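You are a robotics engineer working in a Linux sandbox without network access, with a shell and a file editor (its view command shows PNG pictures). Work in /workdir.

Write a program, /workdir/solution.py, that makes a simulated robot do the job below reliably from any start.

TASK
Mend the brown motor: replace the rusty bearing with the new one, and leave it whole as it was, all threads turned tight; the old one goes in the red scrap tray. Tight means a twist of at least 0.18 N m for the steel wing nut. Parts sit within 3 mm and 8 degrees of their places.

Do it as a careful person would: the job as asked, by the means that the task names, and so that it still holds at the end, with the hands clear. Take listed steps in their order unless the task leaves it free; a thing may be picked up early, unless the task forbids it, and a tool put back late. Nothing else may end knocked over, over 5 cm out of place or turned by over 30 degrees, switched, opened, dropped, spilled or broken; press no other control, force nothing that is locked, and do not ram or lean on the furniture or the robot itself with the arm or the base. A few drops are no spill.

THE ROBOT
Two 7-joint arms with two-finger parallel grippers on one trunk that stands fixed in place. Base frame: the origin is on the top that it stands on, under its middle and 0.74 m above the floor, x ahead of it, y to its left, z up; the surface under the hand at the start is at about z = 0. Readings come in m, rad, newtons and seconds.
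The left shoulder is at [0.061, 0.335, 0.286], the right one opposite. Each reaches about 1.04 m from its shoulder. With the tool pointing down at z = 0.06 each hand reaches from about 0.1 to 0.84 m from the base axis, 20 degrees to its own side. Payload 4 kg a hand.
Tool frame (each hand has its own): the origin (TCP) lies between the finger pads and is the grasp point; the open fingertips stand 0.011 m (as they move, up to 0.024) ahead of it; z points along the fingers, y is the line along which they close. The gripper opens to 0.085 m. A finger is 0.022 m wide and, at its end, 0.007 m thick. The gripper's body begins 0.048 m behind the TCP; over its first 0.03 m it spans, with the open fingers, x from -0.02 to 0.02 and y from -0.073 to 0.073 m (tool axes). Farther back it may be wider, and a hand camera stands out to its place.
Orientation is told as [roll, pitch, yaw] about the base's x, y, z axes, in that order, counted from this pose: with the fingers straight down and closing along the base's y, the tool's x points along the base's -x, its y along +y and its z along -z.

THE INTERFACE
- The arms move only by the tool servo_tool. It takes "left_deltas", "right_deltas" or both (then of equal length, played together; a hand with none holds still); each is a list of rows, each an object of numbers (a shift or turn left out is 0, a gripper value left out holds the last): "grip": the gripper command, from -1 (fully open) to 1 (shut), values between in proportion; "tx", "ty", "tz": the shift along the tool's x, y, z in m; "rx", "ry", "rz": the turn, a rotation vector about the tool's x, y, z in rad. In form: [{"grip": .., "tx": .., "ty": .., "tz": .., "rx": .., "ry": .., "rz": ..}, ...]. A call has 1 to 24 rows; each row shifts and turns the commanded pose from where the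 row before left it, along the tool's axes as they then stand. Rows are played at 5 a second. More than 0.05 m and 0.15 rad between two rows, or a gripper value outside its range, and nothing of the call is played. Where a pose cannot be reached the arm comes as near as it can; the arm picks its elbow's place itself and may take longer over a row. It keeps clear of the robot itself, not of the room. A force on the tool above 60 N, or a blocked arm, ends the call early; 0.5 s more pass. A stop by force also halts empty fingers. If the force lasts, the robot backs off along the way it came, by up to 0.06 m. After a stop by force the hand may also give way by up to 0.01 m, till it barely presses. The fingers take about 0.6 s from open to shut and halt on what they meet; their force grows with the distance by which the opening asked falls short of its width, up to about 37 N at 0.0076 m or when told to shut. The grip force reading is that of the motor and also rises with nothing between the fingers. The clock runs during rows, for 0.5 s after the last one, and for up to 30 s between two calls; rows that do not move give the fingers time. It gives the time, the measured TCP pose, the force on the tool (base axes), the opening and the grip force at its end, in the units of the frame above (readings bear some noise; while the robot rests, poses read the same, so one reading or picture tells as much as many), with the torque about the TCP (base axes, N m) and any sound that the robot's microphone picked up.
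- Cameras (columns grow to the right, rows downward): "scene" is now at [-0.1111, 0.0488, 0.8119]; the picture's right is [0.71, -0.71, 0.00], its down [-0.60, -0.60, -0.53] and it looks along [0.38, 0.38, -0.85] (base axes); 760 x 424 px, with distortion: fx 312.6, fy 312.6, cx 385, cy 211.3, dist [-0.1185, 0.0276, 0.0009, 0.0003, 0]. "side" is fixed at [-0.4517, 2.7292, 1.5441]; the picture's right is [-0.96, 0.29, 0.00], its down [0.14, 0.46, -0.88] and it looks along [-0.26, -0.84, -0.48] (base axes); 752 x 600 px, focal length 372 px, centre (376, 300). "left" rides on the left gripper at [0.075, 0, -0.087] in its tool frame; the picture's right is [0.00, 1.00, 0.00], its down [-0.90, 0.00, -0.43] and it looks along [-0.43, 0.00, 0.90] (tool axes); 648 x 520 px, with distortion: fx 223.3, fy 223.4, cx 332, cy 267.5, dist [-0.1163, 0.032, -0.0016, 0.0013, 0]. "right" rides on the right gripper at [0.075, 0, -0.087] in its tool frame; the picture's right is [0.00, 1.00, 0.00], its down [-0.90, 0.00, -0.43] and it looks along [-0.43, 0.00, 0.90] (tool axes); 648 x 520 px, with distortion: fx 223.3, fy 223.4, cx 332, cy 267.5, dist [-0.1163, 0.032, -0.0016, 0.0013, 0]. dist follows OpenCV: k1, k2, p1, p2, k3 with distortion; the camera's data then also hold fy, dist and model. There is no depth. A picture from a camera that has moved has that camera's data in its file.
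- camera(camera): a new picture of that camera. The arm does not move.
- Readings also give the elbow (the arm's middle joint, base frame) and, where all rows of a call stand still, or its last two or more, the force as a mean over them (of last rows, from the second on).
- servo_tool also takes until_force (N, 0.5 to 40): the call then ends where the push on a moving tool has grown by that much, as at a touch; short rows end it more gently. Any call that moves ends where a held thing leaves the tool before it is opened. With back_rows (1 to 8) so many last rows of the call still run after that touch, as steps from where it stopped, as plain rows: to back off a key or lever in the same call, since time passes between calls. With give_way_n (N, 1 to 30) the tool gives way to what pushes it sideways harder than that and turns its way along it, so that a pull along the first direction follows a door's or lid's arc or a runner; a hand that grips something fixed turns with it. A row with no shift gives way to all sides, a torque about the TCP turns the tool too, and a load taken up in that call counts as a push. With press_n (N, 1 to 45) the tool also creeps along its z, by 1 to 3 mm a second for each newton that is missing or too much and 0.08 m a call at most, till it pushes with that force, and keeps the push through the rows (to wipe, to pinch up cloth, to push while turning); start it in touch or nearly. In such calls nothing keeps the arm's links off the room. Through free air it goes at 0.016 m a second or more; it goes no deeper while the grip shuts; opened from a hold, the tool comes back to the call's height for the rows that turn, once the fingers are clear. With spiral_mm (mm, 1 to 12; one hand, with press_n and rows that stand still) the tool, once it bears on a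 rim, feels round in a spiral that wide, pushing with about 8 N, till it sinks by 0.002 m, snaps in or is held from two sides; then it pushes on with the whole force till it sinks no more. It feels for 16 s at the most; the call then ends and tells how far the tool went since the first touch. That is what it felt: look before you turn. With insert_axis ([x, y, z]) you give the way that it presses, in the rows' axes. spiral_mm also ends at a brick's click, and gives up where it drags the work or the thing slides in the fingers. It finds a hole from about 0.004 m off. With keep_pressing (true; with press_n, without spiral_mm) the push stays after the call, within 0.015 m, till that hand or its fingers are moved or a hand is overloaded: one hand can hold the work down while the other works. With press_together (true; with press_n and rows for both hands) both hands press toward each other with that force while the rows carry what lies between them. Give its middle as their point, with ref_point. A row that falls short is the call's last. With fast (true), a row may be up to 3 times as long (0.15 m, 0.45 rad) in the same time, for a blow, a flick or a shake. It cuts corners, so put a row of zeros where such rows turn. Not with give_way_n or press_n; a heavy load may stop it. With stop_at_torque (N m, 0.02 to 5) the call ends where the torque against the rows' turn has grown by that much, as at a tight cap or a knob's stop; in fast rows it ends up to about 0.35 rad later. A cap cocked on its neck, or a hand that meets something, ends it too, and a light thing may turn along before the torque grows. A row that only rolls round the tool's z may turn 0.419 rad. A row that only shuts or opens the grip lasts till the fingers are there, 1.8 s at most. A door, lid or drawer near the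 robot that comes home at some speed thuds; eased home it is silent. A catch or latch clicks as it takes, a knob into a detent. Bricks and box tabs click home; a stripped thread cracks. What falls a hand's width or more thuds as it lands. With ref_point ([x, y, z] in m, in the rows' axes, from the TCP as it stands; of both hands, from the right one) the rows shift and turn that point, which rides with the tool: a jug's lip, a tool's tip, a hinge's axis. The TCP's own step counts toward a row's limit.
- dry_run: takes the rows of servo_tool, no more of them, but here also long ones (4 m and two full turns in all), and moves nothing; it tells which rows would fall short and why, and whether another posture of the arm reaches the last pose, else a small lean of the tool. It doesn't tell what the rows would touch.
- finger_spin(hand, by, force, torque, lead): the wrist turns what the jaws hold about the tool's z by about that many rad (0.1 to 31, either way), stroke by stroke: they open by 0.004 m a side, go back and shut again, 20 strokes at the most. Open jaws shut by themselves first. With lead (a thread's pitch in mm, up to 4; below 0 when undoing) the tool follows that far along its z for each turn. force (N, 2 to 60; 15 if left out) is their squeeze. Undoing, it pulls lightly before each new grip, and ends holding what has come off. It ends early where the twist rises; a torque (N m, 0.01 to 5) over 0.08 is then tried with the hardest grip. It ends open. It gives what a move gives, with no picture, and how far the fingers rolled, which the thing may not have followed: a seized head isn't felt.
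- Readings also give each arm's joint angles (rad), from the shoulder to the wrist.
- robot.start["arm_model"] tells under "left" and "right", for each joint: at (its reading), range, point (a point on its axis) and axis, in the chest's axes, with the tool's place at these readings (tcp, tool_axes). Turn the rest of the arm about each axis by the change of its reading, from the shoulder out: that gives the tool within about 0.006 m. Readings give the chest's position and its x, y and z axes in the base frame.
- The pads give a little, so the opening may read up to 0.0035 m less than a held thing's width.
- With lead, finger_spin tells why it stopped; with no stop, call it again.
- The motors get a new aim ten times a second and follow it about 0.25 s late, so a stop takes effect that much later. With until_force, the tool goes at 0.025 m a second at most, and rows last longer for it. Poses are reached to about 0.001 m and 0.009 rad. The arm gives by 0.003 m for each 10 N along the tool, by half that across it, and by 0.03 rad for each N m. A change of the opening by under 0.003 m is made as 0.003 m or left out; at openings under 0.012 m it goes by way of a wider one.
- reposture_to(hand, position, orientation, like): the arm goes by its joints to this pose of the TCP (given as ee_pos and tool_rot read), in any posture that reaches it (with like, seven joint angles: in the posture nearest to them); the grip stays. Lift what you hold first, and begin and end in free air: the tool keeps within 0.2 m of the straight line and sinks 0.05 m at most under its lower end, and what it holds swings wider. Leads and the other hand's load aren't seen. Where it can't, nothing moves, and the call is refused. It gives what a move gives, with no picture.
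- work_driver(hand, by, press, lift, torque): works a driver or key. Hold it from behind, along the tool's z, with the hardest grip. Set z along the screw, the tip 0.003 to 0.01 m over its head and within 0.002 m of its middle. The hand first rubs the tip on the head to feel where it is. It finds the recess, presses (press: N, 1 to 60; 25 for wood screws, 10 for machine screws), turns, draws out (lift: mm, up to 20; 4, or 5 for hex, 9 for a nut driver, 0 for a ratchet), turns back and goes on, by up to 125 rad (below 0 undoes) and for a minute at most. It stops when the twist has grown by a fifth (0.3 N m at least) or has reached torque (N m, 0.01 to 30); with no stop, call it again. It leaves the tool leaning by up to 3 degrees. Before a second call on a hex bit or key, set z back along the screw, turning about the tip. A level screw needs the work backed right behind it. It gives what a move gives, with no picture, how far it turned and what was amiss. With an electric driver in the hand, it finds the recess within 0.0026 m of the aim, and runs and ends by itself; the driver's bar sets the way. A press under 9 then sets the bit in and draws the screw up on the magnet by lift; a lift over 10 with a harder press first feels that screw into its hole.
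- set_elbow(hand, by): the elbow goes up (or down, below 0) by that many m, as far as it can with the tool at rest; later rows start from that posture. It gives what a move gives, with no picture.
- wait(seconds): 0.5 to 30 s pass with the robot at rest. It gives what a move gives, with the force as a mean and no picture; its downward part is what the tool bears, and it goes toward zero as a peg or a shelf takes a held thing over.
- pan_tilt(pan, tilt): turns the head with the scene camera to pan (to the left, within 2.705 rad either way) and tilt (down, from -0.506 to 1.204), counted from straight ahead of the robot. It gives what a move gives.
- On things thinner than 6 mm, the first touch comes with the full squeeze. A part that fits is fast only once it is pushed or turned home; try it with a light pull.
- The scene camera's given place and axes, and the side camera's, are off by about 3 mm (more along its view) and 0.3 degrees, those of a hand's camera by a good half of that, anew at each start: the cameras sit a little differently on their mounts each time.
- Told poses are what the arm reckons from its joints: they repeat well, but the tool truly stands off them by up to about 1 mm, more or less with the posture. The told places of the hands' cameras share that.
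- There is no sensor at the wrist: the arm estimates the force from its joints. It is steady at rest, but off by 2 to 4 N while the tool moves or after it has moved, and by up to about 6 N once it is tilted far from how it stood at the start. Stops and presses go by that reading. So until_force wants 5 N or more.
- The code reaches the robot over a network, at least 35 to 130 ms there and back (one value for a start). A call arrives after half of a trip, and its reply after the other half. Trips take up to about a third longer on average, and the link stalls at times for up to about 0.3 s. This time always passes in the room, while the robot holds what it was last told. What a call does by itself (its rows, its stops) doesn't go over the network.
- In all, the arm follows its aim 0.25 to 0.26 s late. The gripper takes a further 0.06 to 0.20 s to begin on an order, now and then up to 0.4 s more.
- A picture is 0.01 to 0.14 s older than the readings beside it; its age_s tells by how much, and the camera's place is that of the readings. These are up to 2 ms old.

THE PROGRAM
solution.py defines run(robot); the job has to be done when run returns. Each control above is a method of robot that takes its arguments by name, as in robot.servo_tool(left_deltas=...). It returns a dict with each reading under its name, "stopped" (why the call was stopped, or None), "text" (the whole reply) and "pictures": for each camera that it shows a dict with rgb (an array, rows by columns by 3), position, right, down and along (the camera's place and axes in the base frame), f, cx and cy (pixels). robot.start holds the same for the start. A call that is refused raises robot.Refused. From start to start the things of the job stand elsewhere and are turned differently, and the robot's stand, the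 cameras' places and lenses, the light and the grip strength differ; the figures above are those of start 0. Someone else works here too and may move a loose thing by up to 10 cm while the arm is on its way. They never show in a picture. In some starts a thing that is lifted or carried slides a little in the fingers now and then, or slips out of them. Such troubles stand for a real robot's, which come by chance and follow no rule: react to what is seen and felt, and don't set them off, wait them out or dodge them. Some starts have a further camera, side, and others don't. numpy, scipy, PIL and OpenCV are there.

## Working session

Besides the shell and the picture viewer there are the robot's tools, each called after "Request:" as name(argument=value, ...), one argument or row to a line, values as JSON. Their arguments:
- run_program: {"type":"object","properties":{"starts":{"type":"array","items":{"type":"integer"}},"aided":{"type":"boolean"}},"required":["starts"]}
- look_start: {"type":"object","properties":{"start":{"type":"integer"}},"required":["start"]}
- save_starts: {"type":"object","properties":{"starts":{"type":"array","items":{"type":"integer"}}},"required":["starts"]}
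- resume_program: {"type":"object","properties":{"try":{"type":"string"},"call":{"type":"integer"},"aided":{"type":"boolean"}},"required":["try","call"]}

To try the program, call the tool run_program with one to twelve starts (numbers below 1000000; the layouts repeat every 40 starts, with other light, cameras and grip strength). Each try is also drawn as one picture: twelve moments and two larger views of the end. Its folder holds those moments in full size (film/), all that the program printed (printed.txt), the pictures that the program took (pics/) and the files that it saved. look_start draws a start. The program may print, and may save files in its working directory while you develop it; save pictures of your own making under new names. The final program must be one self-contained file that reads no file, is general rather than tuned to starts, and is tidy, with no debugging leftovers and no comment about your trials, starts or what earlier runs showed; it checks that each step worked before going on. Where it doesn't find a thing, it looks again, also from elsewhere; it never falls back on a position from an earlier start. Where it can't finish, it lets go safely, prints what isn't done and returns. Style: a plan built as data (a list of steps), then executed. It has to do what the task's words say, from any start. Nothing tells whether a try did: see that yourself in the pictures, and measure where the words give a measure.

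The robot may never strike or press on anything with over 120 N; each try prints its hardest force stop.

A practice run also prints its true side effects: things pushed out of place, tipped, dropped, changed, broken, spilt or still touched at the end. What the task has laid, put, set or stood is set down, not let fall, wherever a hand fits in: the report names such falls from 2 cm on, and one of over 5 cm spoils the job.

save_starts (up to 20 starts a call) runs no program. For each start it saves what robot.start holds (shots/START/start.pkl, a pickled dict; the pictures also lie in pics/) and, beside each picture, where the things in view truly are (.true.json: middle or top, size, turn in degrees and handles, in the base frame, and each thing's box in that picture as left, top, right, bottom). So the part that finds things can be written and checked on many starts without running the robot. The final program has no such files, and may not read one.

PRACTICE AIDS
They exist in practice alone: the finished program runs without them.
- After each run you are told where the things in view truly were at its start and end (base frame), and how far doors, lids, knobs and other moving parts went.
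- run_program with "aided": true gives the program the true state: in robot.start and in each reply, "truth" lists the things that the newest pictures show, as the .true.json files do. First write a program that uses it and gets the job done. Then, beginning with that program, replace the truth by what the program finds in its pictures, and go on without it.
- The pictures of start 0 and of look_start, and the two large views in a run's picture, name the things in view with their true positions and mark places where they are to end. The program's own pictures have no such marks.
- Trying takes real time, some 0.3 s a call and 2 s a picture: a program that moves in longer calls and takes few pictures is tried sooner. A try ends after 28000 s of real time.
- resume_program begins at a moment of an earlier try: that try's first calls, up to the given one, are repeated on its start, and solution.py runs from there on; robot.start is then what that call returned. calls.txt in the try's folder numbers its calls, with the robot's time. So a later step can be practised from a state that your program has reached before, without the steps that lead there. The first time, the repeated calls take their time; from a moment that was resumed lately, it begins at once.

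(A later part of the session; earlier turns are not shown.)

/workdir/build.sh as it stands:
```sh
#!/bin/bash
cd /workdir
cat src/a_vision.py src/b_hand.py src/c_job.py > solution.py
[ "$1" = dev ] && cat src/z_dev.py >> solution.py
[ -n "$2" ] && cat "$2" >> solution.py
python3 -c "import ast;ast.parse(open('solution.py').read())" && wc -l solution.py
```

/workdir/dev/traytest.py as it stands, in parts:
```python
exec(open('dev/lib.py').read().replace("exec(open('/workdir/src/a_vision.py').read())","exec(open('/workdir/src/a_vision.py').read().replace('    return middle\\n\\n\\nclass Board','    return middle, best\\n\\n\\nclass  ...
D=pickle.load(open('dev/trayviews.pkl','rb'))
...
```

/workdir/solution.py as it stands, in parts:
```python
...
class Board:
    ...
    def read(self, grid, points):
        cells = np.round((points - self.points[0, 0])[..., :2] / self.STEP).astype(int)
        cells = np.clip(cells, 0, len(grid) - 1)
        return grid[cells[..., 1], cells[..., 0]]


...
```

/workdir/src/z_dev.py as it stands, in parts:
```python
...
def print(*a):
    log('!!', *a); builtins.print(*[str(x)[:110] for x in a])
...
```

```bash
cd /workdir; ./build.sh; python3 -m pyflakes solution.py 2>&1 | head; awk 'length>120' solution.py | wc -l; grep -n -i -E 'truth|pickle|open\(|chaos|debug|aided|trial|start [0-9]|runs?/' solution.py; grep -n 'print(' solution.py; python3 - <<'E'
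import ast,re
src=open('/workdir/solution.py').read(); t=ast.parse(src)
names=set()
for n in ast.walk(t):
    if isinstance(n,(ast.FunctionDef,ast.ClassDef)): names.add(n.name)
    if isinstance(n,ast.Name) and isinstance(n.ctx,ast.Store): names.add(n.id)
    if isinstance(n,ast.alias): names.add(n.asname or n.name)
print('used once only:',[n for n in names if len(re.findall(r'\b'+re.escape(n)+r'\b',src))<2])
for f in re.findall(r'^            "(\w+)": ',src,re.M): print(f,len(re.findall('"'+f+'"',src))-1,end='; ')
E
grep -n '^# ----' -B3 solution.py | cut -c1-90 | head -40
```

```text
1620 solution.py
python3.13: No module named pyflakes
0
1600:            print(f"{step.text}: {setback}")
1606:                print(f"freeing the hand: {setback}")
1616:            print("Not done: " + "; ".join(left.text for left in PLAN[index:]) + ".")
1619:        print("The motor is mended.")
used once only: ['run']
rgb 2; blue 6; gold 3; light 9; grey 6; pale 3; red 1; yellow 1; green 6; crimson 1; rust 3; 16-UP = np.array([0.0, 0.0, 1.0])
17-THIRD = 2 * np.pi / 3
18-
19:# ------------------------------------------------------------------ geometry
--
77-            for tilt in tilts for side in np.arange(count) * 2 * np.pi / count]
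78-
79-
80:# ------------------------------------------------------------------ what the things ar
--
160-HOLE_BANDS = (Band("green", 0.0, 0.0032, 1), Band("green", 0.0036, 0.0065, -1))
161-CLEAR_BANDS, CLEAR_SHAPE = 0.2, 0.5         # scores from which a thing counts as seen
162-
163:# ------------------------------------------------------------------ pictures
--
479-    colour = np.median(view.sample("rgb", around)[view.sees(around)], 0)
480-    return at_height(pose.foot, 0), BOARD_COLOUR / colour
481-
482:# ------------------------------------------------------------------ the arm
--
684-        self.wait(0.5)
685-        return View(self.robot.camera(camera="left")["pictures"]["left"], self.mount, 
686-
687:# ------------------------------------------------------------------ the job
--
1562-        hand.play(hand.rows_to_height(max(hand.aim[2], SURVEY_HEIGHT), 0.02))
1563-
1564-
1565:# ------------------------------------------------------------------ the plan
```

```bash
cd /workdir; python3 - <<'E'
import re,glob,numpy as np
# twist at the end of each tightening, from the wrist reading
pat=re.compile(r'#\d+ \d+s (\d+)r .*? M(\S+) o(\S+)')
ends=[]
for f in sorted(glob.glob('runs/03[13]_*/log.txt')):
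    for sec in open(f).read().split('STEP ')[1:]:
        if sec.startswith('turn the'):
            tail=sec.split('>pull_tight')[-1]
            m=[float(x[1]) for x in pat.findall(tail) if float(x[2])<16]
            ends.append((np.mean(m[-3:]),min(m[-3:]),len(m)))
e=np.array(ends); print(len(e),'nuts; mean of last three readings: min %.2f median %.2f max %.2f; lowest single %.2f'%(e[:,0].min(),np.median(e[:,0]),e[:,0].max(),e[:,1].min()))
E
```

```text
63 nuts; mean of last three readings: min 0.45 median 0.51 max 0.94; lowest single 0.25
```

```bash
cd /workdir; echo >> src/a_vision.py; echo >> src/b_hand.py; python3 - <<'E'
import re
p='/workdir/src/a_vision.py'; s=open(p).read()
s=re.sub(r'(?<!\n)\n\n# ------','\n\n\n# ------',s); open(p,'w').write(s)
E
./build.sh; grep -c 'dev logging' solution.py; sed -n '480,490p' solution.py; md5sum solution.py; cp solution.py final_v1.py
```

```text
1624 solution.py
0
        [polar(radius, np.arange(0, 2 * np.pi, 0.05)) for radius in (0.125, 0.135, 0.145)])
    colour = np.median(view.sample("rgb", around)[view.sees(around)], 0)
    return at_height(pose.foot, 0), BOARD_COLOUR / colour


# ------------------------------------------------------------------ the arm


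class Setback(Exception):
    """A step did not go as it should. It may be begun anew."""

67c4b75386633d8a248e0abfccab1fe2  solution.py
```

Request:
run_program(
  starts=[1000,1001,1002,1003,1004,1005,1006,1007,1008,1009,1010,1011],
)

```text
start 1000: the program ran to its end; ended at 1274 s after 610 calls; force stops 0; side effects: none; picture: runs/034_start1000/film.png
truly, at the start (base frame, m): new bearing middle [0.321, 0.605, 0.015], turned 77.0 degrees; motor top cover middle [0.484, 0.555, 0.072], turned -135.0 degrees; cream canopy middle [0.484, 0.555, 0.108], turned -135.0 degrees; steel wing nut middle [0.546, 0.494, 0.06], turned -135.0 degrees; steel wing nut middle [0.507, 0.639, 0.06], turned -135.0 degrees; steel wing nut middle [0.401, 0.533, 0.06], turned -135.0 degrees; red scrap tray top [0.226, 0.417, 0.013], turned -135.0 degrees; ceiling fan motor middle [0.484, 0.555, 0.071], turned -135.0 degrees; ceiling fan job board middle [0.495, 0.544, 0.016], turned -135.0 degrees; red scrap tray middle [0.226, 0.417, 0.02], turned -135.0 degrees; blue work t-shirt middle [0.258, 0.078, 0.044], its own corners (two of the hem, then the upper outer ends) [[0.186, 0.139, 0.003], [0.278, 0.084, 0.002], [0.113, 0.047, 0.012], [0.252, 0.168, 0.001]], the middle of its top edge [0.313, -0.021, 0.004], 12% lying open; ceiling fan leaflet middle [0.687, 0.331, 0.133], turned -136.0 degrees
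truly, at the end (base frame, m): new bearing middle [0.483, 0.555, 0.074], turned 76.0 degrees; motor top cover middle [0.483, 0.556, 0.072], turned -136.0 degrees; cream canopy middle [0.483, 0.556, 0.108], turned -139.0 degrees; steel wing nut middle [0.543, 0.493, 0.06], turned 119.0 degrees; steel wing nut middle [0.507, 0.638, 0.06], turned 114.0 degrees; steel wing nut middle [0.399, 0.534, 0.06], turned 116.0 degrees; rusty bearing middle [0.234, 0.422, 0.019], turned -117.0 degrees; red scrap tray top [0.226, 0.417, 0.013], turned -135.0 degrees; ceiling fan motor middle [0.483, 0.555, 0.071], turned -136.0 degrees; ceiling fan job board middle [0.495, 0.545, 0.016], turned -135.0 degrees; ceiling fan leaflet middle [0.687, 0.331, 0.133], turned -136.0 degrees; red scrap tray middle [0.226, 0.417, 0.02], turned -135.0 degrees; blue work t-shirt middle [0.258, 0.078, 0.044], its own corners (two of the hem, then the upper outer ends) [[0.186, 0.139, 0.003], [0.278, 0.084, 0.002], [0.113, 0.047, 0.012], [0.252, 0.168, 0.001]], the middle of its top edge [0.313, -0.021, 0.004], 12% lying open
The motor is mended.

start 1001: the program ran to its end; ended at 1284 s after 589 calls; force stops 0; side effects: none; picture: runs/034_start1001/film.png
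truly, at the start (base frame, m): new bearing middle [0.424, 0.399, 0.015], turned -91.0 degrees; motor top cover middle [0.484, 0.555, 0.072], turned -135.0 degrees; cream canopy middle [0.484, 0.555, 0.108], turned -135.0 degrees; steel wing nut middle [0.546, 0.494, 0.06], turned -135.0 degrees; steel wing nut middle [0.507, 0.639, 0.06], turned -135.0 degrees; steel wing nut middle [0.401, 0.533, 0.06], turned -135.0 degrees; red scrap tray top [0.279, 0.416, 0.013], turned 13.0 degrees; ceiling fan motor middle [0.484, 0.555, 0.071], turned -135.0 degrees; blue work t-shirt middle [0.258, 0.078, 0.044], its own corners (two of the hem, then the upper outer ends) [[0.186, 0.139, 0.003], [0.278, 0.084, 0.002], [0.113, 0.047, 0.012], [0.252, 0.168, 0.001]], the middle of its top edge [0.313, -0.021, 0.004], 12% lying open; red scrap tray middle [0.279, 0.416, 0.02], turned 13.0 degrees; ceiling fan job board middle [0.495, 0.544, 0.016], turned -135.0 degrees; bright starting coil middle [0.152, -0.11, 0.034], turned -45.0 degrees; dark running coil middle [0.103, -0.06, 0.034], turned -45.0 degrees
truly, at the end (base frame, m): new bearing middle [0.484, 0.555, 0.074], turned -91.0 degrees; motor top cover middle [0.484, 0.556, 0.072], turned -135.0 degrees; cream canopy middle [0.484, 0.556, 0.108], turned -140.0 degrees; steel wing nut middle [0.546, 0.494, 0.06], turned 122.0 degrees; steel wing nut middle [0.507, 0.639, 0.06], turned 124.0 degrees; steel wing nut middle [0.401, 0.532, 0.06], turned 133.0 degrees; rusty bearing middle [0.285, 0.42, 0.019], turned -125.0 degrees; red scrap tray top [0.279, 0.416, 0.013], turned 13.0 degrees; ceiling fan motor middle [0.485, 0.555, 0.071], turned -135.0 degrees; ceiling fan job board middle [0.495, 0.545, 0.016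], turned -135.0 degrees; red scrap tray middle [0.279, 0.416, 0.02], turned 13.0 degrees; blue work t-shirt middle [0.258, 0.078, 0.044], its own corners (two of the hem, then the upper outer ends) [[0.186, 0.139, 0.003], [0.278, 0.084, 0.002], [0.113, 0.047, 0.012], [0.252, 0.168, 0.001]], the middle of its top edge [0.313, -0.021, 0.004], 12% lying open; ceiling fan leaflet middle [0.73, 0.314, 0.133], turned -146.0 degrees; bright starting coil middle [0.152, -0.11, 0.034], turned -45.0 degrees; dark running coil middle [0.103, -0.06, 0.034], turned -45.0 degrees
The motor is mended.

start 1002: the program ran to its end; ended at 1306 s after 611 calls; force stops 0; side effects: none; picture: runs/034_start1002/film.png
truly, at the start (base frame, m): new bearing middle [0.323, 0.518, 0.019], turned 135.0 degrees; motor top cover middle [0.484, 0.555, 0.072], turned -135.0 degrees; cream canopy middle [0.484, 0.555, 0.108], turned -135.0 degrees; steel wing nut middle [0.546, 0.494, 0.06], turned -135.0 degrees; steel wing nut middle [0.507, 0.639, 0.06], turned -135.0 degrees; steel wing nut middle [0.401, 0.533, 0.06], turned -135.0 degrees; red scrap tray top [0.226, 0.417, 0.013], turned -135.0 degrees; ceiling fan motor middle [0.484, 0.555, 0.071], turned -135.0 degrees; blue work t-shirt middle [0.258, 0.078, 0.044], its own corners (two of the hem, then the upper outer ends) [[0.186, 0.139, 0.003], [0.278, 0.084, 0.002], [0.113, 0.047, 0.012], [0.252, 0.168, 0.001]], the middle of its top edge [0.313, -0.021, 0.004], 12% lying open; ceiling fan job board middle [0.495, 0.544, 0.016], turned -135.0 degrees; red scrap tray middle [0.226, 0.417, 0.02], turned -135.0 degrees; bright starting coil middle [0.152, -0.11, 0.034], turned -45.0 degrees; dark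 running coil middle [0.103, -0.06, 0.034], turned -45.0 degrees; dark running coil middle [0.117, -0.145, 0.034], turned -45.0 degrees; ceiling fan leaflet middle [0.74, 0.324, 0.133], turned -146.0 degrees; bright starting coil middle [0.067, -0.095, 0.034], turned -45.0 degrees
truly, at the end (base frame, m): motor top cover middle [0.484, 0.554, 0.072], turned -136.0 degrees; cream canopy middle [0.484, 0.554, 0.108], turned -138.0 degrees; steel wing nut middle [0.544, 0.492, 0.06], turned 129.0 degrees; steel wing nut middle [0.507, 0.637, 0.06], turned 138.0 degrees; steel wing nut middle [0.4, 0.533, 0.06], turned 124.0 degrees; rusty bearing middle [0.233, 0.422, 0.019], turned -113.0 degrees; red scrap tray top [0.226, 0.417, 0.013], turned -135.0 degrees; ceiling fan motor middle [0.484, 0.554, 0.071], turned -136.0 degrees; ceiling fan job board middle [0.495, 0.544, 0.016], turned -135.0 degrees; blue work t-shirt middle [0.258, 0.078, 0.044], its own corners (two of the hem, then the upper outer ends) [[0.186, 0.139, 0.003], [0.278, 0.084, 0.002], [0.113, 0.047, 0.012], [0.252, 0.168, 0.001]], the middle of its top edge [0.313, -0.021, 0.004], 12% lying open; red scrap tray middle [0.226, 0.417, 0.02], turned -135.0 degrees; bright starting coil middle [0.152, -0.11, 0.034], turned -45.0 degrees; ceiling fan leaflet middle [0.74, 0.324, 0.133], turned -146.0 degrees; dark running coil middle [0.103, -0.06, 0.034], turned -45.0 degrees; dark running coil middle [0.117, -0.145, 0.034], turned -45.0 degrees; bright starting coil middle [0.067, -0.095, 0.034], turned -45.0 degrees
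The motor is mended.

start 1003: the program ran to its end; ended at 1309 s after 620 calls; force stops 0; side effects: none; picture: runs/034_start1003/film.png
truly, at the start (base frame, m): new bearing middle [0.357, 0.457, 0.015], turned -147.0 degrees; motor top cover middle [0.484, 0.555, 0.072], turned -135.0 degrees; cream canopy middle [0.484, 0.555, 0.108], turned -135.0 degrees; steel wing nut middle [0.546, 0.494, 0.06], turned -135.0 degrees; steel wing nut middle [0.507, 0.639, 0.06], turned -135.0 degrees; steel wing nut middle [0.401, 0.533, 0.06], turned -135.0 degrees; red scrap tray top [0.221, 0.472, 0.013], turned -148.0 degrees; blue work t-shirt middle [0.258, 0.079, 0.044], its own corners (two of the hem, then the upper outer ends) [[0.186, 0.139, 0.003], [0.278, 0.084, 0.002], [0.113, 0.047, 0.012], [0.251, 0.169, 0.001]], the middle of its top edge [0.313, -0.021, 0.004], 12% lying open; bright starting coil middle [0.152, -0.11, 0.034], turned -45.0 degrees; ceiling fan motor middle [0.484, 0.555, 0.071], turned -135.0 degrees; dark running coil middle [0.103, -0.06, 0.034], turned -45.0 degrees; ceiling fan job board middle [0.495, 0.544, 0.016], turned -135.0 degrees; dark running coil middle [0.117, -0.145, 0.034], turned -45.0 degrees; red scrap tray middle [0.221, 0.472, 0.02], turned -148.0 degrees; bright starting coil middle [0.081, -0.18, 0.034], turned -45.0 degrees
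truly, at the end (base frame, m): motor top cover middle [0.484, 0.554, 0.072], turned -135.0 degrees; cream canopy middle [0.484, 0.554, 0.108], turned -137.0 degrees; steel wing nut middle [0.544, 0.492, 0.06], turned 129.0 degrees; steel wing nut middle [0.506, 0.637, 0.06], turned 130.0 degrees; steel wing nut middle [0.4, 0.532, 0.06], turned 148.0 degrees; rusty bearing middle [0.231, 0.48, 0.019], turned -98.0 degrees; red scrap tray top [0.221, 0.472, 0.013], turned -148.0 degrees; ceiling fan motor middle [0.483, 0.554, 0.071], turned -135.0 degrees; ceiling fan job board middle [0.495, 0.544, 0.016], turned -135.0 degrees; blue work t-shirt middle [0.258, 0.079, 0.044], its own corners (two of the hem, then the upper outer ends) [[0.186, 0.139, 0.003], [0.278, 0.084, 0.002], [0.113, 0.047, 0.012], [0.251, 0.169, 0.001]], the middle of its top edge [0.313, -0.021, 0.004], 12% lying open; red scrap tray middle [0.221, 0.472, 0.02], turned -148.0 degrees; bright starting coil middle [0.152, -0.11, 0.034], turned -45.0 degrees; dark running coil middle [0.103, -0.06, 0.034], turned -45.0 degrees; ceiling fan leaflet middle [0.752, 0.355, 0.133], turned -141.0 degrees; dark running coil middle [0.117, -0.145, 0.034], turned -45.0 degrees; bright starting coil middle [0.067, -0.095, 0.034], turned -45.0 degrees
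The motor is mended.

start 1004: the program ran to its end; ended at 1277 s after 612 calls; force stops 0; side effects: none; picture: runs/034_start1004/film.png
truly, at the start (base frame, m): new bearing middle [0.397, 0.454, 0.015], turned -143.0 degrees; motor top cover middle [0.484, 0.555, 0.072], turned -135.0 degrees; cream canopy middle [0.484, 0.555, 0.108], turned -135.0 degrees; steel wing nut middle [0.546, 0.494, 0.06], turned -135.0 degrees; steel wing nut middle [0.507, 0.639, 0.06], turned -135.0 degrees; steel wing nut middle [0.401, 0.533, 0.06], turned -135.0 degrees; red scrap tray top [0.226, 0.417, 0.013], turned -135.0 degrees; ceiling fan motor middle [0.484, 0.555, 0.071], turned -135.0 degrees; blue work t-shirt middle [0.258, 0.078, 0.044], its own corners (two of the hem, then the upper outer ends) [[0.186, 0.139, 0.003], [0.278, 0.084, 0.002], [0.113, 0.047, 0.012], [0.252, 0.168, 0.001]], the middle of its top edge [0.313, -0.021, 0.004], 12% lying open; red scrap tray middle [0.226, 0.417, 0.02], turned -135.0 degrees; ceiling fan job board middle [0.495, 0.544, 0.016], turned -135.0 degrees; bright starting coil middle [0.152, -0.11, 0.034], turned -45.0 degrees; dark running coil middle [0.103, -0.06, 0.034], turned -45.0 degrees; ceiling fan leaflet middle [0.714, 0.293, 0.133], turned -145.0 degrees; dark running coil middle [0.117, -0.145, 0.034], turned -45.0 degrees
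truly, at the end (base frame, m): motor top cover middle [0.483, 0.556, 0.072], turned -136.0 degrees; cream canopy middle [0.483, 0.556, 0.108], turned -138.0 degrees; steel wing nut middle [0.543, 0.493, 0.06], turned 151.0 degrees; steel wing nut middle [0.507, 0.639, 0.06], turned 125.0 degrees; steel wing nut middle [0.399, 0.535, 0.06], turned 142.0 degrees; rusty bearing middle [0.231, 0.42, 0.019], turned -119.0 degrees; red scrap tray top [0.226, 0.417, 0.013], turned -135.0 degrees; ceiling fan motor middle [0.483, 0.556, 0.071], turned -136.0 degrees; ceiling fan job board middle [0.495, 0.545, 0.016], turned -135.0 degrees; blue work t-shirt middle [0.258, 0.078, 0.044], its own corners (two of the hem, then the upper outer ends) [[0.186, 0.139, 0.003], [0.278, 0.084, 0.002], [0.113, 0.047, 0.012], [0.252, 0.168, 0.001]], the middle of its top edge [0.313, -0.021, 0.004], 12% lying open; red scrap tray middle [0.226, 0.417, 0.02], turned -135.0 degrees; ceiling fan leaflet middle [0.714, 0.293, 0.133], turned -145.0 degrees; bright starting coil middle [0.152, -0.11, 0.034], turned -45.0 degrees; dark running coil middle [0.103, -0.06, 0.034], turned -45.0 degrees; dark running coil middle [0.117, -0.145, 0.034], turned -45.0 degrees
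The motor is mended.

start 1005: the program ran to its end; ended at 1302 s after 612 calls; force stops 0; side effects: none; picture: runs/034_start1005/film.png
truly, at the start (base frame, m): new bearing middle [0.324, 0.588, 0.015], turned 131.0 degrees; motor top cover middle [0.484, 0.555, 0.072], turned -135.0 degrees; cream canopy middle [0.484, 0.555, 0.108], turned -135.0 degrees; steel wing nut middle [0.546, 0.494, 0.06], turned -135.0 degrees; steel wing nut middle [0.507, 0.639, 0.06], turned -135.0 degrees; steel wing nut middle [0.401, 0.533, 0.06], turned -135.0 degrees; red scrap tray top [0.318, 0.408, 0.013], turned 65.0 degrees; blue work t-shirt middle [0.258, 0.078, 0.044], its own corners (two of the hem, then the upper outer ends) [[0.186, 0.139, 0.003], [0.278, 0.084, 0.002], [0.113, 0.047, 0.012], [0.252, 0.168, 0.001]], the middle of its top edge [0.313, -0.021, 0.004], 12% lying open; red scrap tray middle [0.318, 0.408, 0.02], turned 65.0 degrees; ceiling fan motor middle [0.484, 0.555, 0.071], turned -135.0 degrees; bright starting coil middle [0.152, -0.11, 0.034], turned -45.0 degrees; dark running coil middle [0.103, -0.06, 0.034], turned -45.0 degrees; ceiling fan job board middle [0.495, 0.544, 0.016], turned -135.0 degrees
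truly, at the end (base frame, m): new bearing middle [0.483, 0.555, 0.074], turned 138.0 degrees; motor top cover middle [0.483, 0.555, 0.072], turned -134.0 degrees; cream canopy middle [0.482, 0.554, 0.108], turned -147.0 degrees; steel wing nut middle [0.544, 0.494, 0.06], turned 154.0 degrees; steel wing nut middle [0.505, 0.638, 0.06], turned -17.0 degrees; steel wing nut middle [0.4, 0.532, 0.06], turned -179.0 degrees; rusty bearing middle [0.326, 0.41, 0.019], turned -151.0 degrees; red scrap tray top [0.318, 0.408, 0.013], turned 65.0 degrees; ceiling fan motor middle [0.483, 0.554, 0.071], turned -135.0 degrees; ceiling fan job board middle [0.495, 0.544, 0.016], turned -135.0 degrees; red scrap tray middle [0.318, 0.408, 0.02], turned 65.0 degrees; blue work t-shirt middle [0.258, 0.078, 0.044], its own corners (two of the hem, then the upper outer ends) [[0.186, 0.139, 0.003], [0.278, 0.084, 0.002], [0.113, 0.047, 0.012], [0.252, 0.168, 0.001]], the middle of its top edge [0.313, -0.021, 0.004], 12% lying open; ceiling fan leaflet middle [0.729, 0.337, 0.133], turned -138.0 degrees; bright starting coil middle [0.152, -0.11, 0.034], turned -45.0 degrees; dark running coil middle [0.103, -0.06, 0.034], turned -45.0 degrees
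set the second wing nut on its stud: the fingers missed the second wing nut
The motor is mended.

start 1006: the program ran to its end; ended at 1478 s after 742 calls; force stops 0; side effects: none; picture: runs/034_start1006/film.png
truly, at the start (base frame, m): new bearing middle [0.247, 0.53, 0.015], turned -78.0 degrees; motor top cover middle [0.484, 0.555, 0.072], turned -135.0 degrees; cream canopy middle [0.484, 0.555, 0.108], turned -135.0 degrees; steel wing nut middle [0.546, 0.494, 0.06], turned -135.0 degrees; steel wing nut middle [0.507, 0.639, 0.06], turned -135.0 degrees; steel wing nut middle [0.401, 0.533, 0.06], turned -135.0 degrees; red scrap tray top [0.226, 0.417, 0.013], turned -135.0 degrees; blue work t-shirt middle [0.258, 0.079, 0.044], its own corners (two of the hem, then the upper outer ends) [[0.186, 0.139, 0.003], [0.278, 0.084, 0.002], [0.113, 0.047, 0.012], [0.251, 0.169, 0.001]], the middle of its top edge [0.313, -0.021, 0.004], 12% lying open; ceiling fan motor middle [0.484, 0.555, 0.071], turned -135.0 degrees; ceiling fan job board middle [0.495, 0.544, 0.016], turned -135.0 degrees; bright starting coil middle [0.152, -0.11, 0.034], turned -45.0 degrees; red scrap tray middle [0.226, 0.417, 0.02], turned -135.0 degrees; dark running coil middle [0.103, -0.06, 0.034], turned -45.0 degrees; dark running coil middle [0.117, -0.145, 0.034], turned -45.0 degrees; ceiling fan leaflet middle [0.728, 0.371, 0.133], turned -135.0 degrees; bright starting coil middle [0.067, -0.095, 0.034], turned -45.0 degrees
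truly, at the end (base frame, m): new bearing middle [0.484, 0.556, 0.074], turned -79.0 degrees; motor top cover middle [0.484, 0.556, 0.072], turned -135.0 degrees; cream canopy middle [0.484, 0.556, 0.108], turned -142.0 degrees; steel wing nut middle [0.545, 0.495, 0.06], turned 124.0 degrees; steel wing nut middle [0.506, 0.639, 0.06], turned 124.0 degrees; steel wing nut middle [0.4, 0.533, 0.06], turned 127.0 degrees; rusty bearing middle [0.236, 0.419, 0.019], turned -119.0 degrees; red scrap tray top [0.226, 0.417, 0.013], turned -135.0 degrees; ceiling fan motor middle [0.484, 0.556, 0.071], turned -135.0 degrees; ceiling fan job board middle [0.495, 0.545, 0.016], turned -135.0 degrees; blue work t-shirt middle [0.258, 0.079, 0.044], its own corners (two of the hem, then the upper outer ends) [[0.186, 0.139, 0.003], [0.278, 0.084, 0.002], [0.113, 0.047, 0.012], [0.251, 0.169, 0.001]], the middle of its top edge [0.313, -0.021, 0.004], 12% lying open; bright starting coil middle [0.152, -0.11, 0.034], turned -45.0 degrees; red scrap tray middle [0.226, 0.417, 0.02], turned -135.0 degrees; ceiling fan leaflet middle [0.728, 0.371, 0.133], turned -135.0 degrees; dark running coil middle [0.103, -0.06, 0.034], turned -45.0 degrees; dark running coil middle [0.117, -0.145, 0.034], turned -45.0 degrees
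set the first wing nut on its stud: stopped in row 3 (left hand): the held thing left the tool; the commanded pose is now the measured one
freeing the hand: the first wing nut slipped out
put the canopy back: the fingers missed the canopy
The motor is mended.

start 1007: the program ran to its end; ended at 1340 s after 637 calls; force stops 0; side effects: none; picture: runs/034_start1007/film.png
truly, at the start (base frame, m): new bearing middle [0.344, 0.435, 0.015], turned 0.0 degrees; motor top cover middle [0.484, 0.555, 0.072], turned -135.0 degrees; cream canopy middle [0.484, 0.555, 0.108], turned -135.0 degrees; steel wing nut middle [0.546, 0.494, 0.06], turned -135.0 degrees; steel wing nut middle [0.507, 0.639, 0.06], turned -135.0 degrees; steel wing nut middle [0.401, 0.533, 0.06], turned -135.0 degrees; red scrap tray top [0.226, 0.417, 0.013], turned -135.0 degrees; blue work t-shirt middle [0.258, 0.078, 0.044], its own corners (two of the hem, then the upper outer ends) [[0.186, 0.139, 0.003], [0.278, 0.084, 0.002], [0.113, 0.047, 0.012], [0.252, 0.168, 0.001]], the middle of its top edge [0.313, -0.021, 0.004], 12% lying open; ceiling fan motor middle [0.484, 0.555, 0.071], turned -135.0 degrees; ceiling fan job board middle [0.495, 0.544, 0.016], turned -135.0 degrees; red scrap tray middle [0.226, 0.417, 0.02], turned -135.0 degrees; bright starting coil middle [0.152, -0.11, 0.034], turned -45.0 degrees; dark running coil middle [0.103, -0.06, 0.034], turned -45.0 degrees; dark running coil middle [0.117, -0.145, 0.034], turned -45.0 degrees; bright starting coil middle [0.067, -0.095, 0.034], turned -45.0 degrees
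truly, at the end (base frame, m): new bearing middle [0.484, 0.554, 0.074], turned -9.0 degrees; motor top cover middle [0.484, 0.554, 0.072], turned -135.0 degrees; cream canopy middle [0.484, 0.553, 0.108], turned -136.0 degrees; steel wing nut middle [0.545, 0.492, 0.06], turned 124.0 degrees; steel wing nut middle [0.506, 0.637, 0.06], turned 127.0 degrees; steel wing nut middle [0.4, 0.531, 0.06], turned 127.0 degrees; rusty bearing middle [0.229, 0.418, 0.019], turned -115.0 degrees; red scrap tray top [0.227, 0.417, 0.013], turned -135.0 degrees; ceiling fan motor middle [0.484, 0.553, 0.071], turned -135.0 degrees; ceiling fan job board middle [0.495, 0.544, 0.016], turned -135.0 degrees; blue work t-shirt middle [0.258, 0.078, 0.044], its own corners (two of the hem, then the upper outer ends) [[0.186, 0.139, 0.003], [0.278, 0.084, 0.002], [0.113, 0.047, 0.012], [0.252, 0.168, 0.001]], the middle of its top edge [0.313, -0.021, 0.004], 12% lying open; red scrap tray middle [0.227, 0.417, 0.02], turned -135.0 degrees; bright starting coil middle [0.152, -0.11, 0.034], turned -45.0 degrees; ceiling fan leaflet middle [0.763, 0.348, 0.133], turned -134.0 degrees; dark running coil middle [0.103, -0.06, 0.034], turned -45.0 degrees; dark running coil middle [0.117, -0.145, 0.034], turned -45.0 degrees
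turn the third wing nut tight: the third wing nut jams before it is down
The motor is mended.

start 1008: the program ran to its end; ended at 1552 s after 788 calls; force stops 0; side effects: none; picture: runs/034_start1008/film.png
truly, at the start (base frame, m): new bearing middle [0.545, 0.412, 0.015], turned -161.0 degrees; motor top cover middle [0.484, 0.555, 0.072], turned -135.0 degrees; cream canopy middle [0.484, 0.555, 0.108], turned -135.0 degrees; steel wing nut middle [0.546, 0.494, 0.06], turned -135.0 degrees; steel wing nut middle [0.507, 0.639, 0.06], turned -135.0 degrees; steel wing nut middle [0.401, 0.533, 0.06], turned -135.0 degrees; red scrap tray top [0.247, 0.445, 0.013], turned -126.0 degrees; blue work t-shirt middle [0.258, 0.078, 0.044], its own corners (two of the hem, then the upper outer ends) [[0.186, 0.139, 0.003], [0.278, 0.084, 0.002], [0.113, 0.047, 0.012], [0.252, 0.168, 0.001]], the middle of its top edge [0.313, -0.021, 0.004], 12% lying open; ceiling fan motor middle [0.484, 0.555, 0.071], turned -135.0 degrees; bright starting coil middle [0.152, -0.11, 0.034], turned -45.0 degrees; dark running coil middle [0.103, -0.06, 0.034], turned -45.0 degrees; ceiling fan job board middle [0.495, 0.544, 0.016], turned -135.0 degrees; red scrap tray middle [0.247, 0.445, 0.02], turned -126.0 degrees; dark running coil middle [0.117, -0.145, 0.034], turned -45.0 degrees; bright starting coil middle [0.067, -0.095, 0.034], turned -45.0 degrees
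truly, at the end (base frame, m): new bearing middle [0.483, 0.555, 0.074], turned -156.0 degrees; motor top cover middle [0.483, 0.556, 0.072], turned -136.0 degrees; cream canopy middle [0.483, 0.555, 0.108], turned -133.0 degrees; steel wing nut middle [0.543, 0.494, 0.06], turned -68.0 degrees; steel wing nut middle [0.505, 0.639, 0.06], turned 121.0 degrees; steel wing nut middle [0.399, 0.533, 0.06], turned 118.0 degrees; rusty bearing middle [0.25, 0.449, 0.019], turned -113.0 degrees; red scrap tray top [0.247, 0.445, 0.013], turned -126.0 degrees; ceiling fan motor middle [0.483, 0.555, 0.071], turned -135.0 degrees; ceiling fan job board middle [0.495, 0.545, 0.016], turned -135.0 degrees; blue work t-shirt middle [0.258, 0.078, 0.044], its own corners (two of the hem, then the upper outer ends) [[0.186, 0.139, 0.003], [0.278, 0.084, 0.002], [0.113, 0.047, 0.012], [0.252, 0.168, 0.001]], the middle of its top edge [0.313, -0.021, 0.004], 12% lying open; red scrap tray middle [0.247, 0.445, 0.02], turned -126.0 degrees; bright starting coil middle [0.152, -0.11, 0.034], turned -45.0 degrees; ceiling fan leaflet middle [0.757, 0.346, 0.133], turned -143.0 degrees; dark running coil middle [0.103, -0.06, 0.034], turned -45.0 degrees; dark running coil middle [0.117, -0.145, 0.034], turned -45.0 degrees
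set the third wing nut on its stud: stopped in row 4 (left hand): the held thing left the tool; the commanded pose is now the measured one
freeing the hand: the third wing nut slipped out
set the third wing nut on its stud: the fingers missed the third wing nut
The motor is mended.

start 1009: the program ran to its end; ended at 1293 s after 619 calls; force stops 0; side effects: none; picture: runs/034_start1009/film.png
truly, at the start (base frame, m): new bearing middle [0.265, 0.544, 0.015], turned 115.0 degrees; motor top cover middle [0.484, 0.555, 0.072], turned -135.0 degrees; cream canopy middle [0.484, 0.555, 0.108], turned -135.0 degrees; steel wing nut middle [0.546, 0.494, 0.06], turned -135.0 degrees; steel wing nut middle [0.507, 0.639, 0.06], turned -135.0 degrees; steel wing nut middle [0.401, 0.533, 0.06], turned -135.0 degrees; red scrap tray top [0.226, 0.417, 0.013], turned -135.0 degrees; blue work t-shirt middle [0.258, 0.078, 0.044], its own corners (two of the hem, then the upper outer ends) [[0.186, 0.139, 0.003], [0.278, 0.084, 0.002], [0.113, 0.047, 0.012], [0.252, 0.168, 0.001]], the middle of its top edge [0.313, -0.021, 0.004], 12% lying open; bright starting coil middle [0.152, -0.11, 0.034], turned -45.0 degrees; ceiling fan motor middle [0.484, 0.555, 0.071], turned -135.0 degrees; dark running coil middle [0.103, -0.06, 0.034], turned -45.0 degrees; ceiling fan job board middle [0.495, 0.544, 0.016], turned -135.0 degrees; dark running coil middle [0.117, -0.145, 0.034], turned -45.0 degrees; red scrap tray middle [0.226, 0.417, 0.02], turned -135.0 degrees; bright starting coil middle [0.067, -0.095, 0.034], turned -45.0 degrees; bright starting coil middle [0.081, -0.18, 0.034], turned -45.0 degrees
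truly, at the end (base frame, m): motor top cover middle [0.484, 0.555, 0.072], turned -135.0 degrees; cream canopy middle [0.484, 0.555, 0.108], turned -137.0 degrees; steel wing nut middle [0.544, 0.493, 0.06], turned -56.0 degrees; steel wing nut middle [0.506, 0.638, 0.06], turned 119.0 degrees; steel wing nut middle [0.4, 0.532, 0.06], turned 128.0 degrees; rusty bearing middle [0.23, 0.421, 0.019], turned -112.0 degrees; red scrap tray top [0.226, 0.417, 0.013], turned -135.0 degrees; ceiling fan motor middle [0.483, 0.555, 0.071], turned -135.0 degrees; ceiling fan job board middle [0.495, 0.544, 0.016], turned -135.0 degrees; blue work t-shirt middle [0.258, 0.078, 0.044], its own corners (two of the hem, then the upper outer ends) [[0.186, 0.139, 0.003], [0.278, 0.084, 0.002], [0.113, 0.047, 0.012], [0.252, 0.168, 0.001]], the middle of its top edge [0.313, -0.021, 0.004], 12% lying open; bright starting coil middle [0.152, -0.11, 0.034], turned -45.0 degrees; red scrap tray middle [0.226, 0.417, 0.02], turned -135.0 degrees; dark running coil middle [0.103, -0.06, 0.034], turned -45.0 degrees; ceiling fan leaflet middle [0.719, 0.326, 0.133], turned -128.0 degrees; dark running coil middle [0.117, -0.145, 0.034], turned -45.0 degrees; bright starting coil middle [0.067, -0.095, 0.034], turned -45.0 degrees
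put the cover back: the fingers met something beside the cover
The motor is mended.

start 1010: the program ran to its end; ended at 1337 s after 657 calls; force stops 0; side effects: none; picture: runs/034_start1010/film.png
truly, at the start (base frame, m): new bearing middle [0.265, 0.575, 0.01], turned -75.0 degrees; motor top cover middle [0.484, 0.555, 0.072], turned -135.0 degrees; cream canopy middle [0.484, 0.555, 0.108], turned -135.0 degrees; steel wing nut middle [0.546, 0.494, 0.06], turned -135.0 degrees; steel wing nut middle [0.507, 0.639, 0.06], turned -135.0 degrees; steel wing nut middle [0.401, 0.533, 0.06], turned -135.0 degrees; red scrap tray top [0.226, 0.417, 0.013], turned -135.0 degrees; blue work t-shirt middle [0.258, 0.078, 0.044], its own corners (two of the hem, then the upper outer ends) [[0.186, 0.139, 0.003], [0.278, 0.084, 0.002], [0.113, 0.047, 0.012], [0.252, 0.168, 0.001]], the middle of its top edge [0.313, -0.021, 0.004], 12% lying open; ceiling fan motor middle [0.484, 0.555, 0.071], turned -135.0 degrees; ceiling fan job board middle [0.495, 0.544, 0.016], turned -135.0 degrees; red scrap tray middle [0.226, 0.417, 0.02], turned -135.0 degrees; bright starting coil middle [0.152, -0.11, 0.034], turned -45.0 degrees; dark running coil middle [0.103, -0.06, 0.034], turned -45.0 degrees; ceiling fan leaflet middle [0.685, 0.3, 0.133], turned -131.0 degrees; dark running coil middle [0.117, -0.145, 0.034], turned -45.0 degrees; bright starting coil middle [0.067, -0.095, 0.034], turned -45.0 degrees
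truly, at the end (base frame, m): new bearing middle [0.484, 0.555, 0.074], turned -78.0 degrees; motor top cover middle [0.484, 0.555, 0.072], turned -135.0 degrees; cream canopy middle [0.485, 0.554, 0.108], turned -133.0 degrees; steel wing nut middle [0.545, 0.493, 0.06], turned 135.0 degrees; steel wing nut middle [0.507, 0.638, 0.06], turned -44.0 degrees; steel wing nut middle [0.4, 0.532, 0.06], turned 123.0 degrees; rusty bearing middle [0.236, 0.422, 0.019], turned -119.0 degrees; red scrap tray top [0.226, 0.417, 0.013], turned -135.0 degrees; ceiling fan motor middle [0.484, 0.554, 0.071], turned -135.0 degrees; ceiling fan job board middle [0.495, 0.544, 0.016], turned -135.0 degrees; blue work t-shirt middle [0.258, 0.078, 0.044], its own corners (two of the hem, then the upper outer ends) [[0.186, 0.139, 0.003], [0.278, 0.084, 0.002], [0.113, 0.047, 0.012], [0.252, 0.168, 0.001]], the middle of its top edge [0.313, -0.021, 0.004], 12% lying open; red scrap tray middle [0.226, 0.417, 0.02], turned -135.0 degrees; bright starting coil middle [0.152, -0.11, 0.034], turned -45.0 degrees; ceiling fan leaflet middle [0.685, 0.3, 0.133], turned -131.0 degrees; dark running coil middle [0.103, -0.06, 0.034], turned -45.0 degrees; dark running coil middle [0.117, -0.145, 0.034], turned -45.0 degrees
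set the second wing nut on its stud: the fingers missed the second wing nut
The motor is mended.

start 1011: the program ran to its end; ended at 1335 s after 617 calls; force stops 0; side effects: none; picture: runs/034_start1011/film.png
truly, at the start (base frame, m): new bearing middle [0.366, 0.522, 0.015], turned -122.0 degrees; motor top cover middle [0.52, 0.59, 0.072], turned -135.0 degrees; cream canopy middle [0.52, 0.59, 0.108], turned -135.0 degrees; steel wing nut middle [0.581, 0.529, 0.06], turned -135.0 degrees; steel wing nut middle [0.542, 0.674, 0.06], turned -135.0 degrees; steel wing nut middle [0.436, 0.568, 0.06], turned -135.0 degrees; red scrap tray top [0.262, 0.452, 0.013], turned -135.0 degrees; blue work t-shirt middle [0.293, 0.114, 0.044], its own corners (two of the hem, then the upper outer ends) [[0.222, 0.174, 0.003], [0.313, 0.119, 0.002], [0.148, 0.083, 0.012], [0.287, 0.204, 0.001]], the middle of its top edge [0.348, 0.014, 0.004], 12% lying open; ceiling fan motor middle [0.52, 0.59, 0.071], turned -135.0 degrees; red scrap tray middle [0.262, 0.452, 0.02], turned -135.0 degrees; ceiling fan job board middle [0.53, 0.58, 0.016], turned -135.0 degrees; bright starting coil middle [0.187, -0.074, 0.034], turned -45.0 degrees; dark running coil middle [0.138, -0.025, 0.034], turned -45.0 degrees; dark running coil middle [0.152, -0.11, 0.034], turned -45.0 degrees; bright starting coil middle [0.103, -0.06, 0.034], turned -45.0 degrees; bright starting coil middle [0.117, -0.145, 0.034], turned -45.0 degrees
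truly, at the end (base frame, m): motor top cover middle [0.519, 0.591, 0.072], turned -135.0 degrees; cream canopy middle [0.518, 0.591, 0.108], turned -139.0 degrees; steel wing nut middle [0.579, 0.529, 0.06], turned -54.0 degrees; steel wing nut middle [0.541, 0.674, 0.06], turned -51.0 degrees; steel wing nut middle [0.435, 0.568, 0.06], turned 114.0 degrees; rusty bearing middle [0.269, 0.457, 0.019], turned -109.0 degrees; red scrap tray top [0.262, 0.453, 0.013], turned -135.0 degrees; ceiling fan motor middle [0.518, 0.591, 0.071], turned -135.0 degrees; ceiling fan job board middle [0.53, 0.58, 0.016], turned -135.0 degrees; blue work t-shirt middle [0.293, 0.114, 0.044], its own corners (two of the hem, then the upper outer ends) [[0.222, 0.174, 0.003], [0.313, 0.119, 0.002], [0.148, 0.083, 0.012], [0.287, 0.204, 0.001]], the middle of its top edge [0.348, 0.014, 0.004], 12% lying open; bright starting coil middle [0.187, -0.074, 0.034], turned -45.0 degrees; red scrap tray middle [0.262, 0.453, 0.02], turned -135.0 degrees; dark running coil middle [0.138, -0.025, 0.034], turned -45.0 degrees; dark running coil middle [0.152, -0.11, 0.034], turned -45.0 degrees; bright starting coil middle [0.103, -0.06, 0.034], turned -45.0 degrees; ceiling fan leaflet middle [0.775, 0.349, 0.133], turned -133.0 degrees
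The motor is mended.
```

```bash
cd /workdir; md5sum solution.py final_v1.py; ls runs/034_start1007 runs/034_start1007/film; ls runs/034_start1007/pics | wc -l; ls runs/034_start1007/pics | tail -4; tail -3 runs/034_start1007/calls.txt | cut -c1-300; cat runs/034_start1007/pics/$(ls runs/034_start1007/pics | grep json | tail -1) | cut -c1-600
```

```text
67c4b75386633d8a248e0abfccab1fe2  solution.py
67c4b75386633d8a248e0abfccab1fe2  final_v1.py
runs/034_start1007:
calls.txt
film
film.png
pics
printed.txt
solution.py

runs/034_start1007/film:
00_0s.png
01_35s.png
02_95s.png
03_160s.png
04_232s.png
05_328s.png
06_456s.png
07_634s.png
08_822s.png
09_1018s.png
10_1194s.png
11_1340s.png
178
691_left.json
691_left.png
694_left.json
694_left.png
635 1334.5 s wait
636 1334.6 s camera
637 1339.5 s servo_tool
{"position": [0.5301, 0.5541, 0.2624], "right": [0.0489, -0.9988, 0.0012], "down": [-0.9012, -0.0436, 0.4313], "along": [-0.4307, -0.0222, -0.9022], "f": 223.3, "cx": 332.0, "cy": 267.5, "fy": 223.4, "dist": [-0.1163, 0.032, -0.0016, 0.0013, 0], "model": "radial", "age_s": 0.108}
```

View /workdir/runs/034_start1007/film.png

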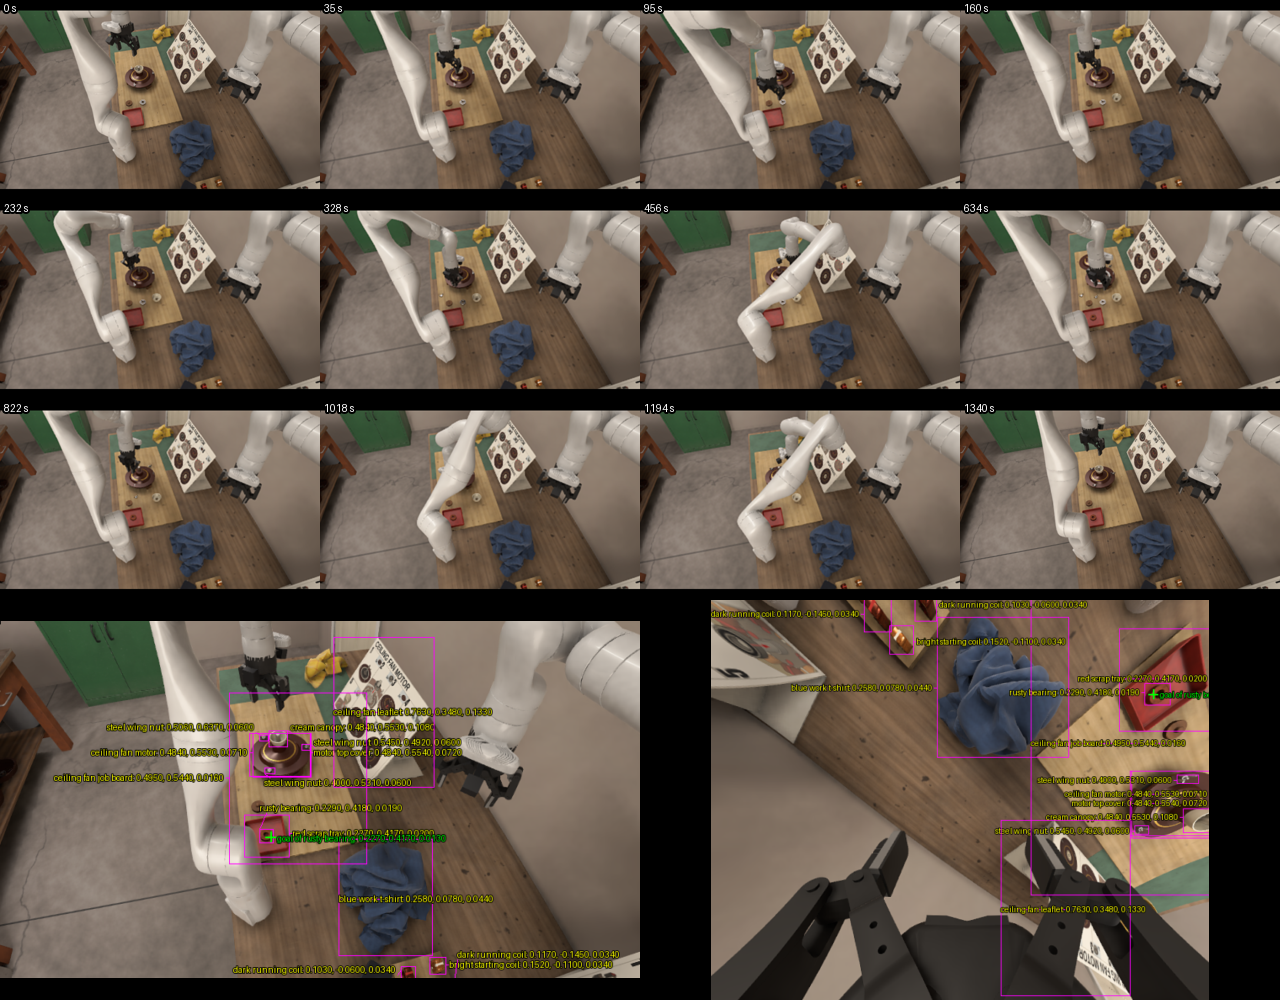

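```bash
cd /workdir && md5sum solution.py final_v1.py && ls runs | tail -15 && cat dev/lib.py | head -80 && ls runs/034_start1002 && cat runs/034_start1002/printed.txt | head -60
```

```text
67c4b75386633d8a248e0abfccab1fe2  solution.py
67c4b75386633d8a248e0abfccab1fe2  final_v1.py
033_start385
033_start392
033_start396
034_start1000
034_start1001
034_start1002
034_start1003
034_start1004
034_start1005
034_start1006
034_start1007
034_start1008
034_start1009
034_start1010
034_start1011
import sys,pickle,json,glob,os,time
exec(open('/workdir/src/a_vision.py').read())
np.set_printoptions(precision=2,suppress=True,linewidth=200)
def save(ims,cols,f='/workdir/v/a.png'):
    ims=[np.clip(i,0,255).astype(np.uint8) for i in ims]
    ims=[np.dstack([i]*3) if i.ndim==2 else i for i in ims]
    h=max(i.shape[0] for i in ims);w=max(i.shape[1] for i in ims)
    ims=[cv2.copyMakeBorder(i,0,h-i.shape[0]+2,0,w-i.shape[1]+2,0) for i in ims]
    while len(ims)%cols: ims.append(np.zeros_like(ims[0]))
    cv2.imwrite(f,np.vstack([np.hstack(ims[i:i+cols]) for i in range(0,len(ims),cols)])[:,:,::-1])
def startpic(n):
    s=pickle.load(open(f'/workdir/shots/{n}/start.pkl','rb'))
    d=json.load(open(f'/workdir/shots/{n}/pics/000_left.true.json'))
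    return dict(s['pictures']['left'],truth=d if isinstance(d,list) else d.get('things',d))
def pk(f): return pickle.load(open('/workdir/runs/'+f+'.pkl','rb'))
def truth(p,name): return [t for t in p['truth'] if name in t['name'] and 'centre' in t]
def ortho(v,c,half,res,f='rgb'): return v.sample(f,plane_grid(np.array(c,float),UP,int(half/res),res))[::-1]
def vw(run,n):
    p=pickle.load(open(f'/workdir/runs/{run}/v{n}.pkl','rb')); p['rgb']=cv2.imdecode(p['png'],1)
    v=View(p,p['mount'],p['gains']); v.p=p; v.n=n; return v
def nviews(run): return len(glob.glob(f'/workdir/runs/{run}/v*.pkl'))
def crop(v,pt,half=0.03,size=240,f='rgb'):
    pt=np.array(pt,float); c=v.pixels(pt); h=half/v.pixel_size(pt); s=size/2/h
    M=np.array([[s,0,size/2-s*c[0]],[0,s,size/2-s*c[1]]],float)
    return cv2.warpAffine(v.features[f],M,(size,size),flags=cv2.INTER_CUBIC)
calls.txt
film
film.png
pics
printed.txt
solution.py
The motor is mended.
```

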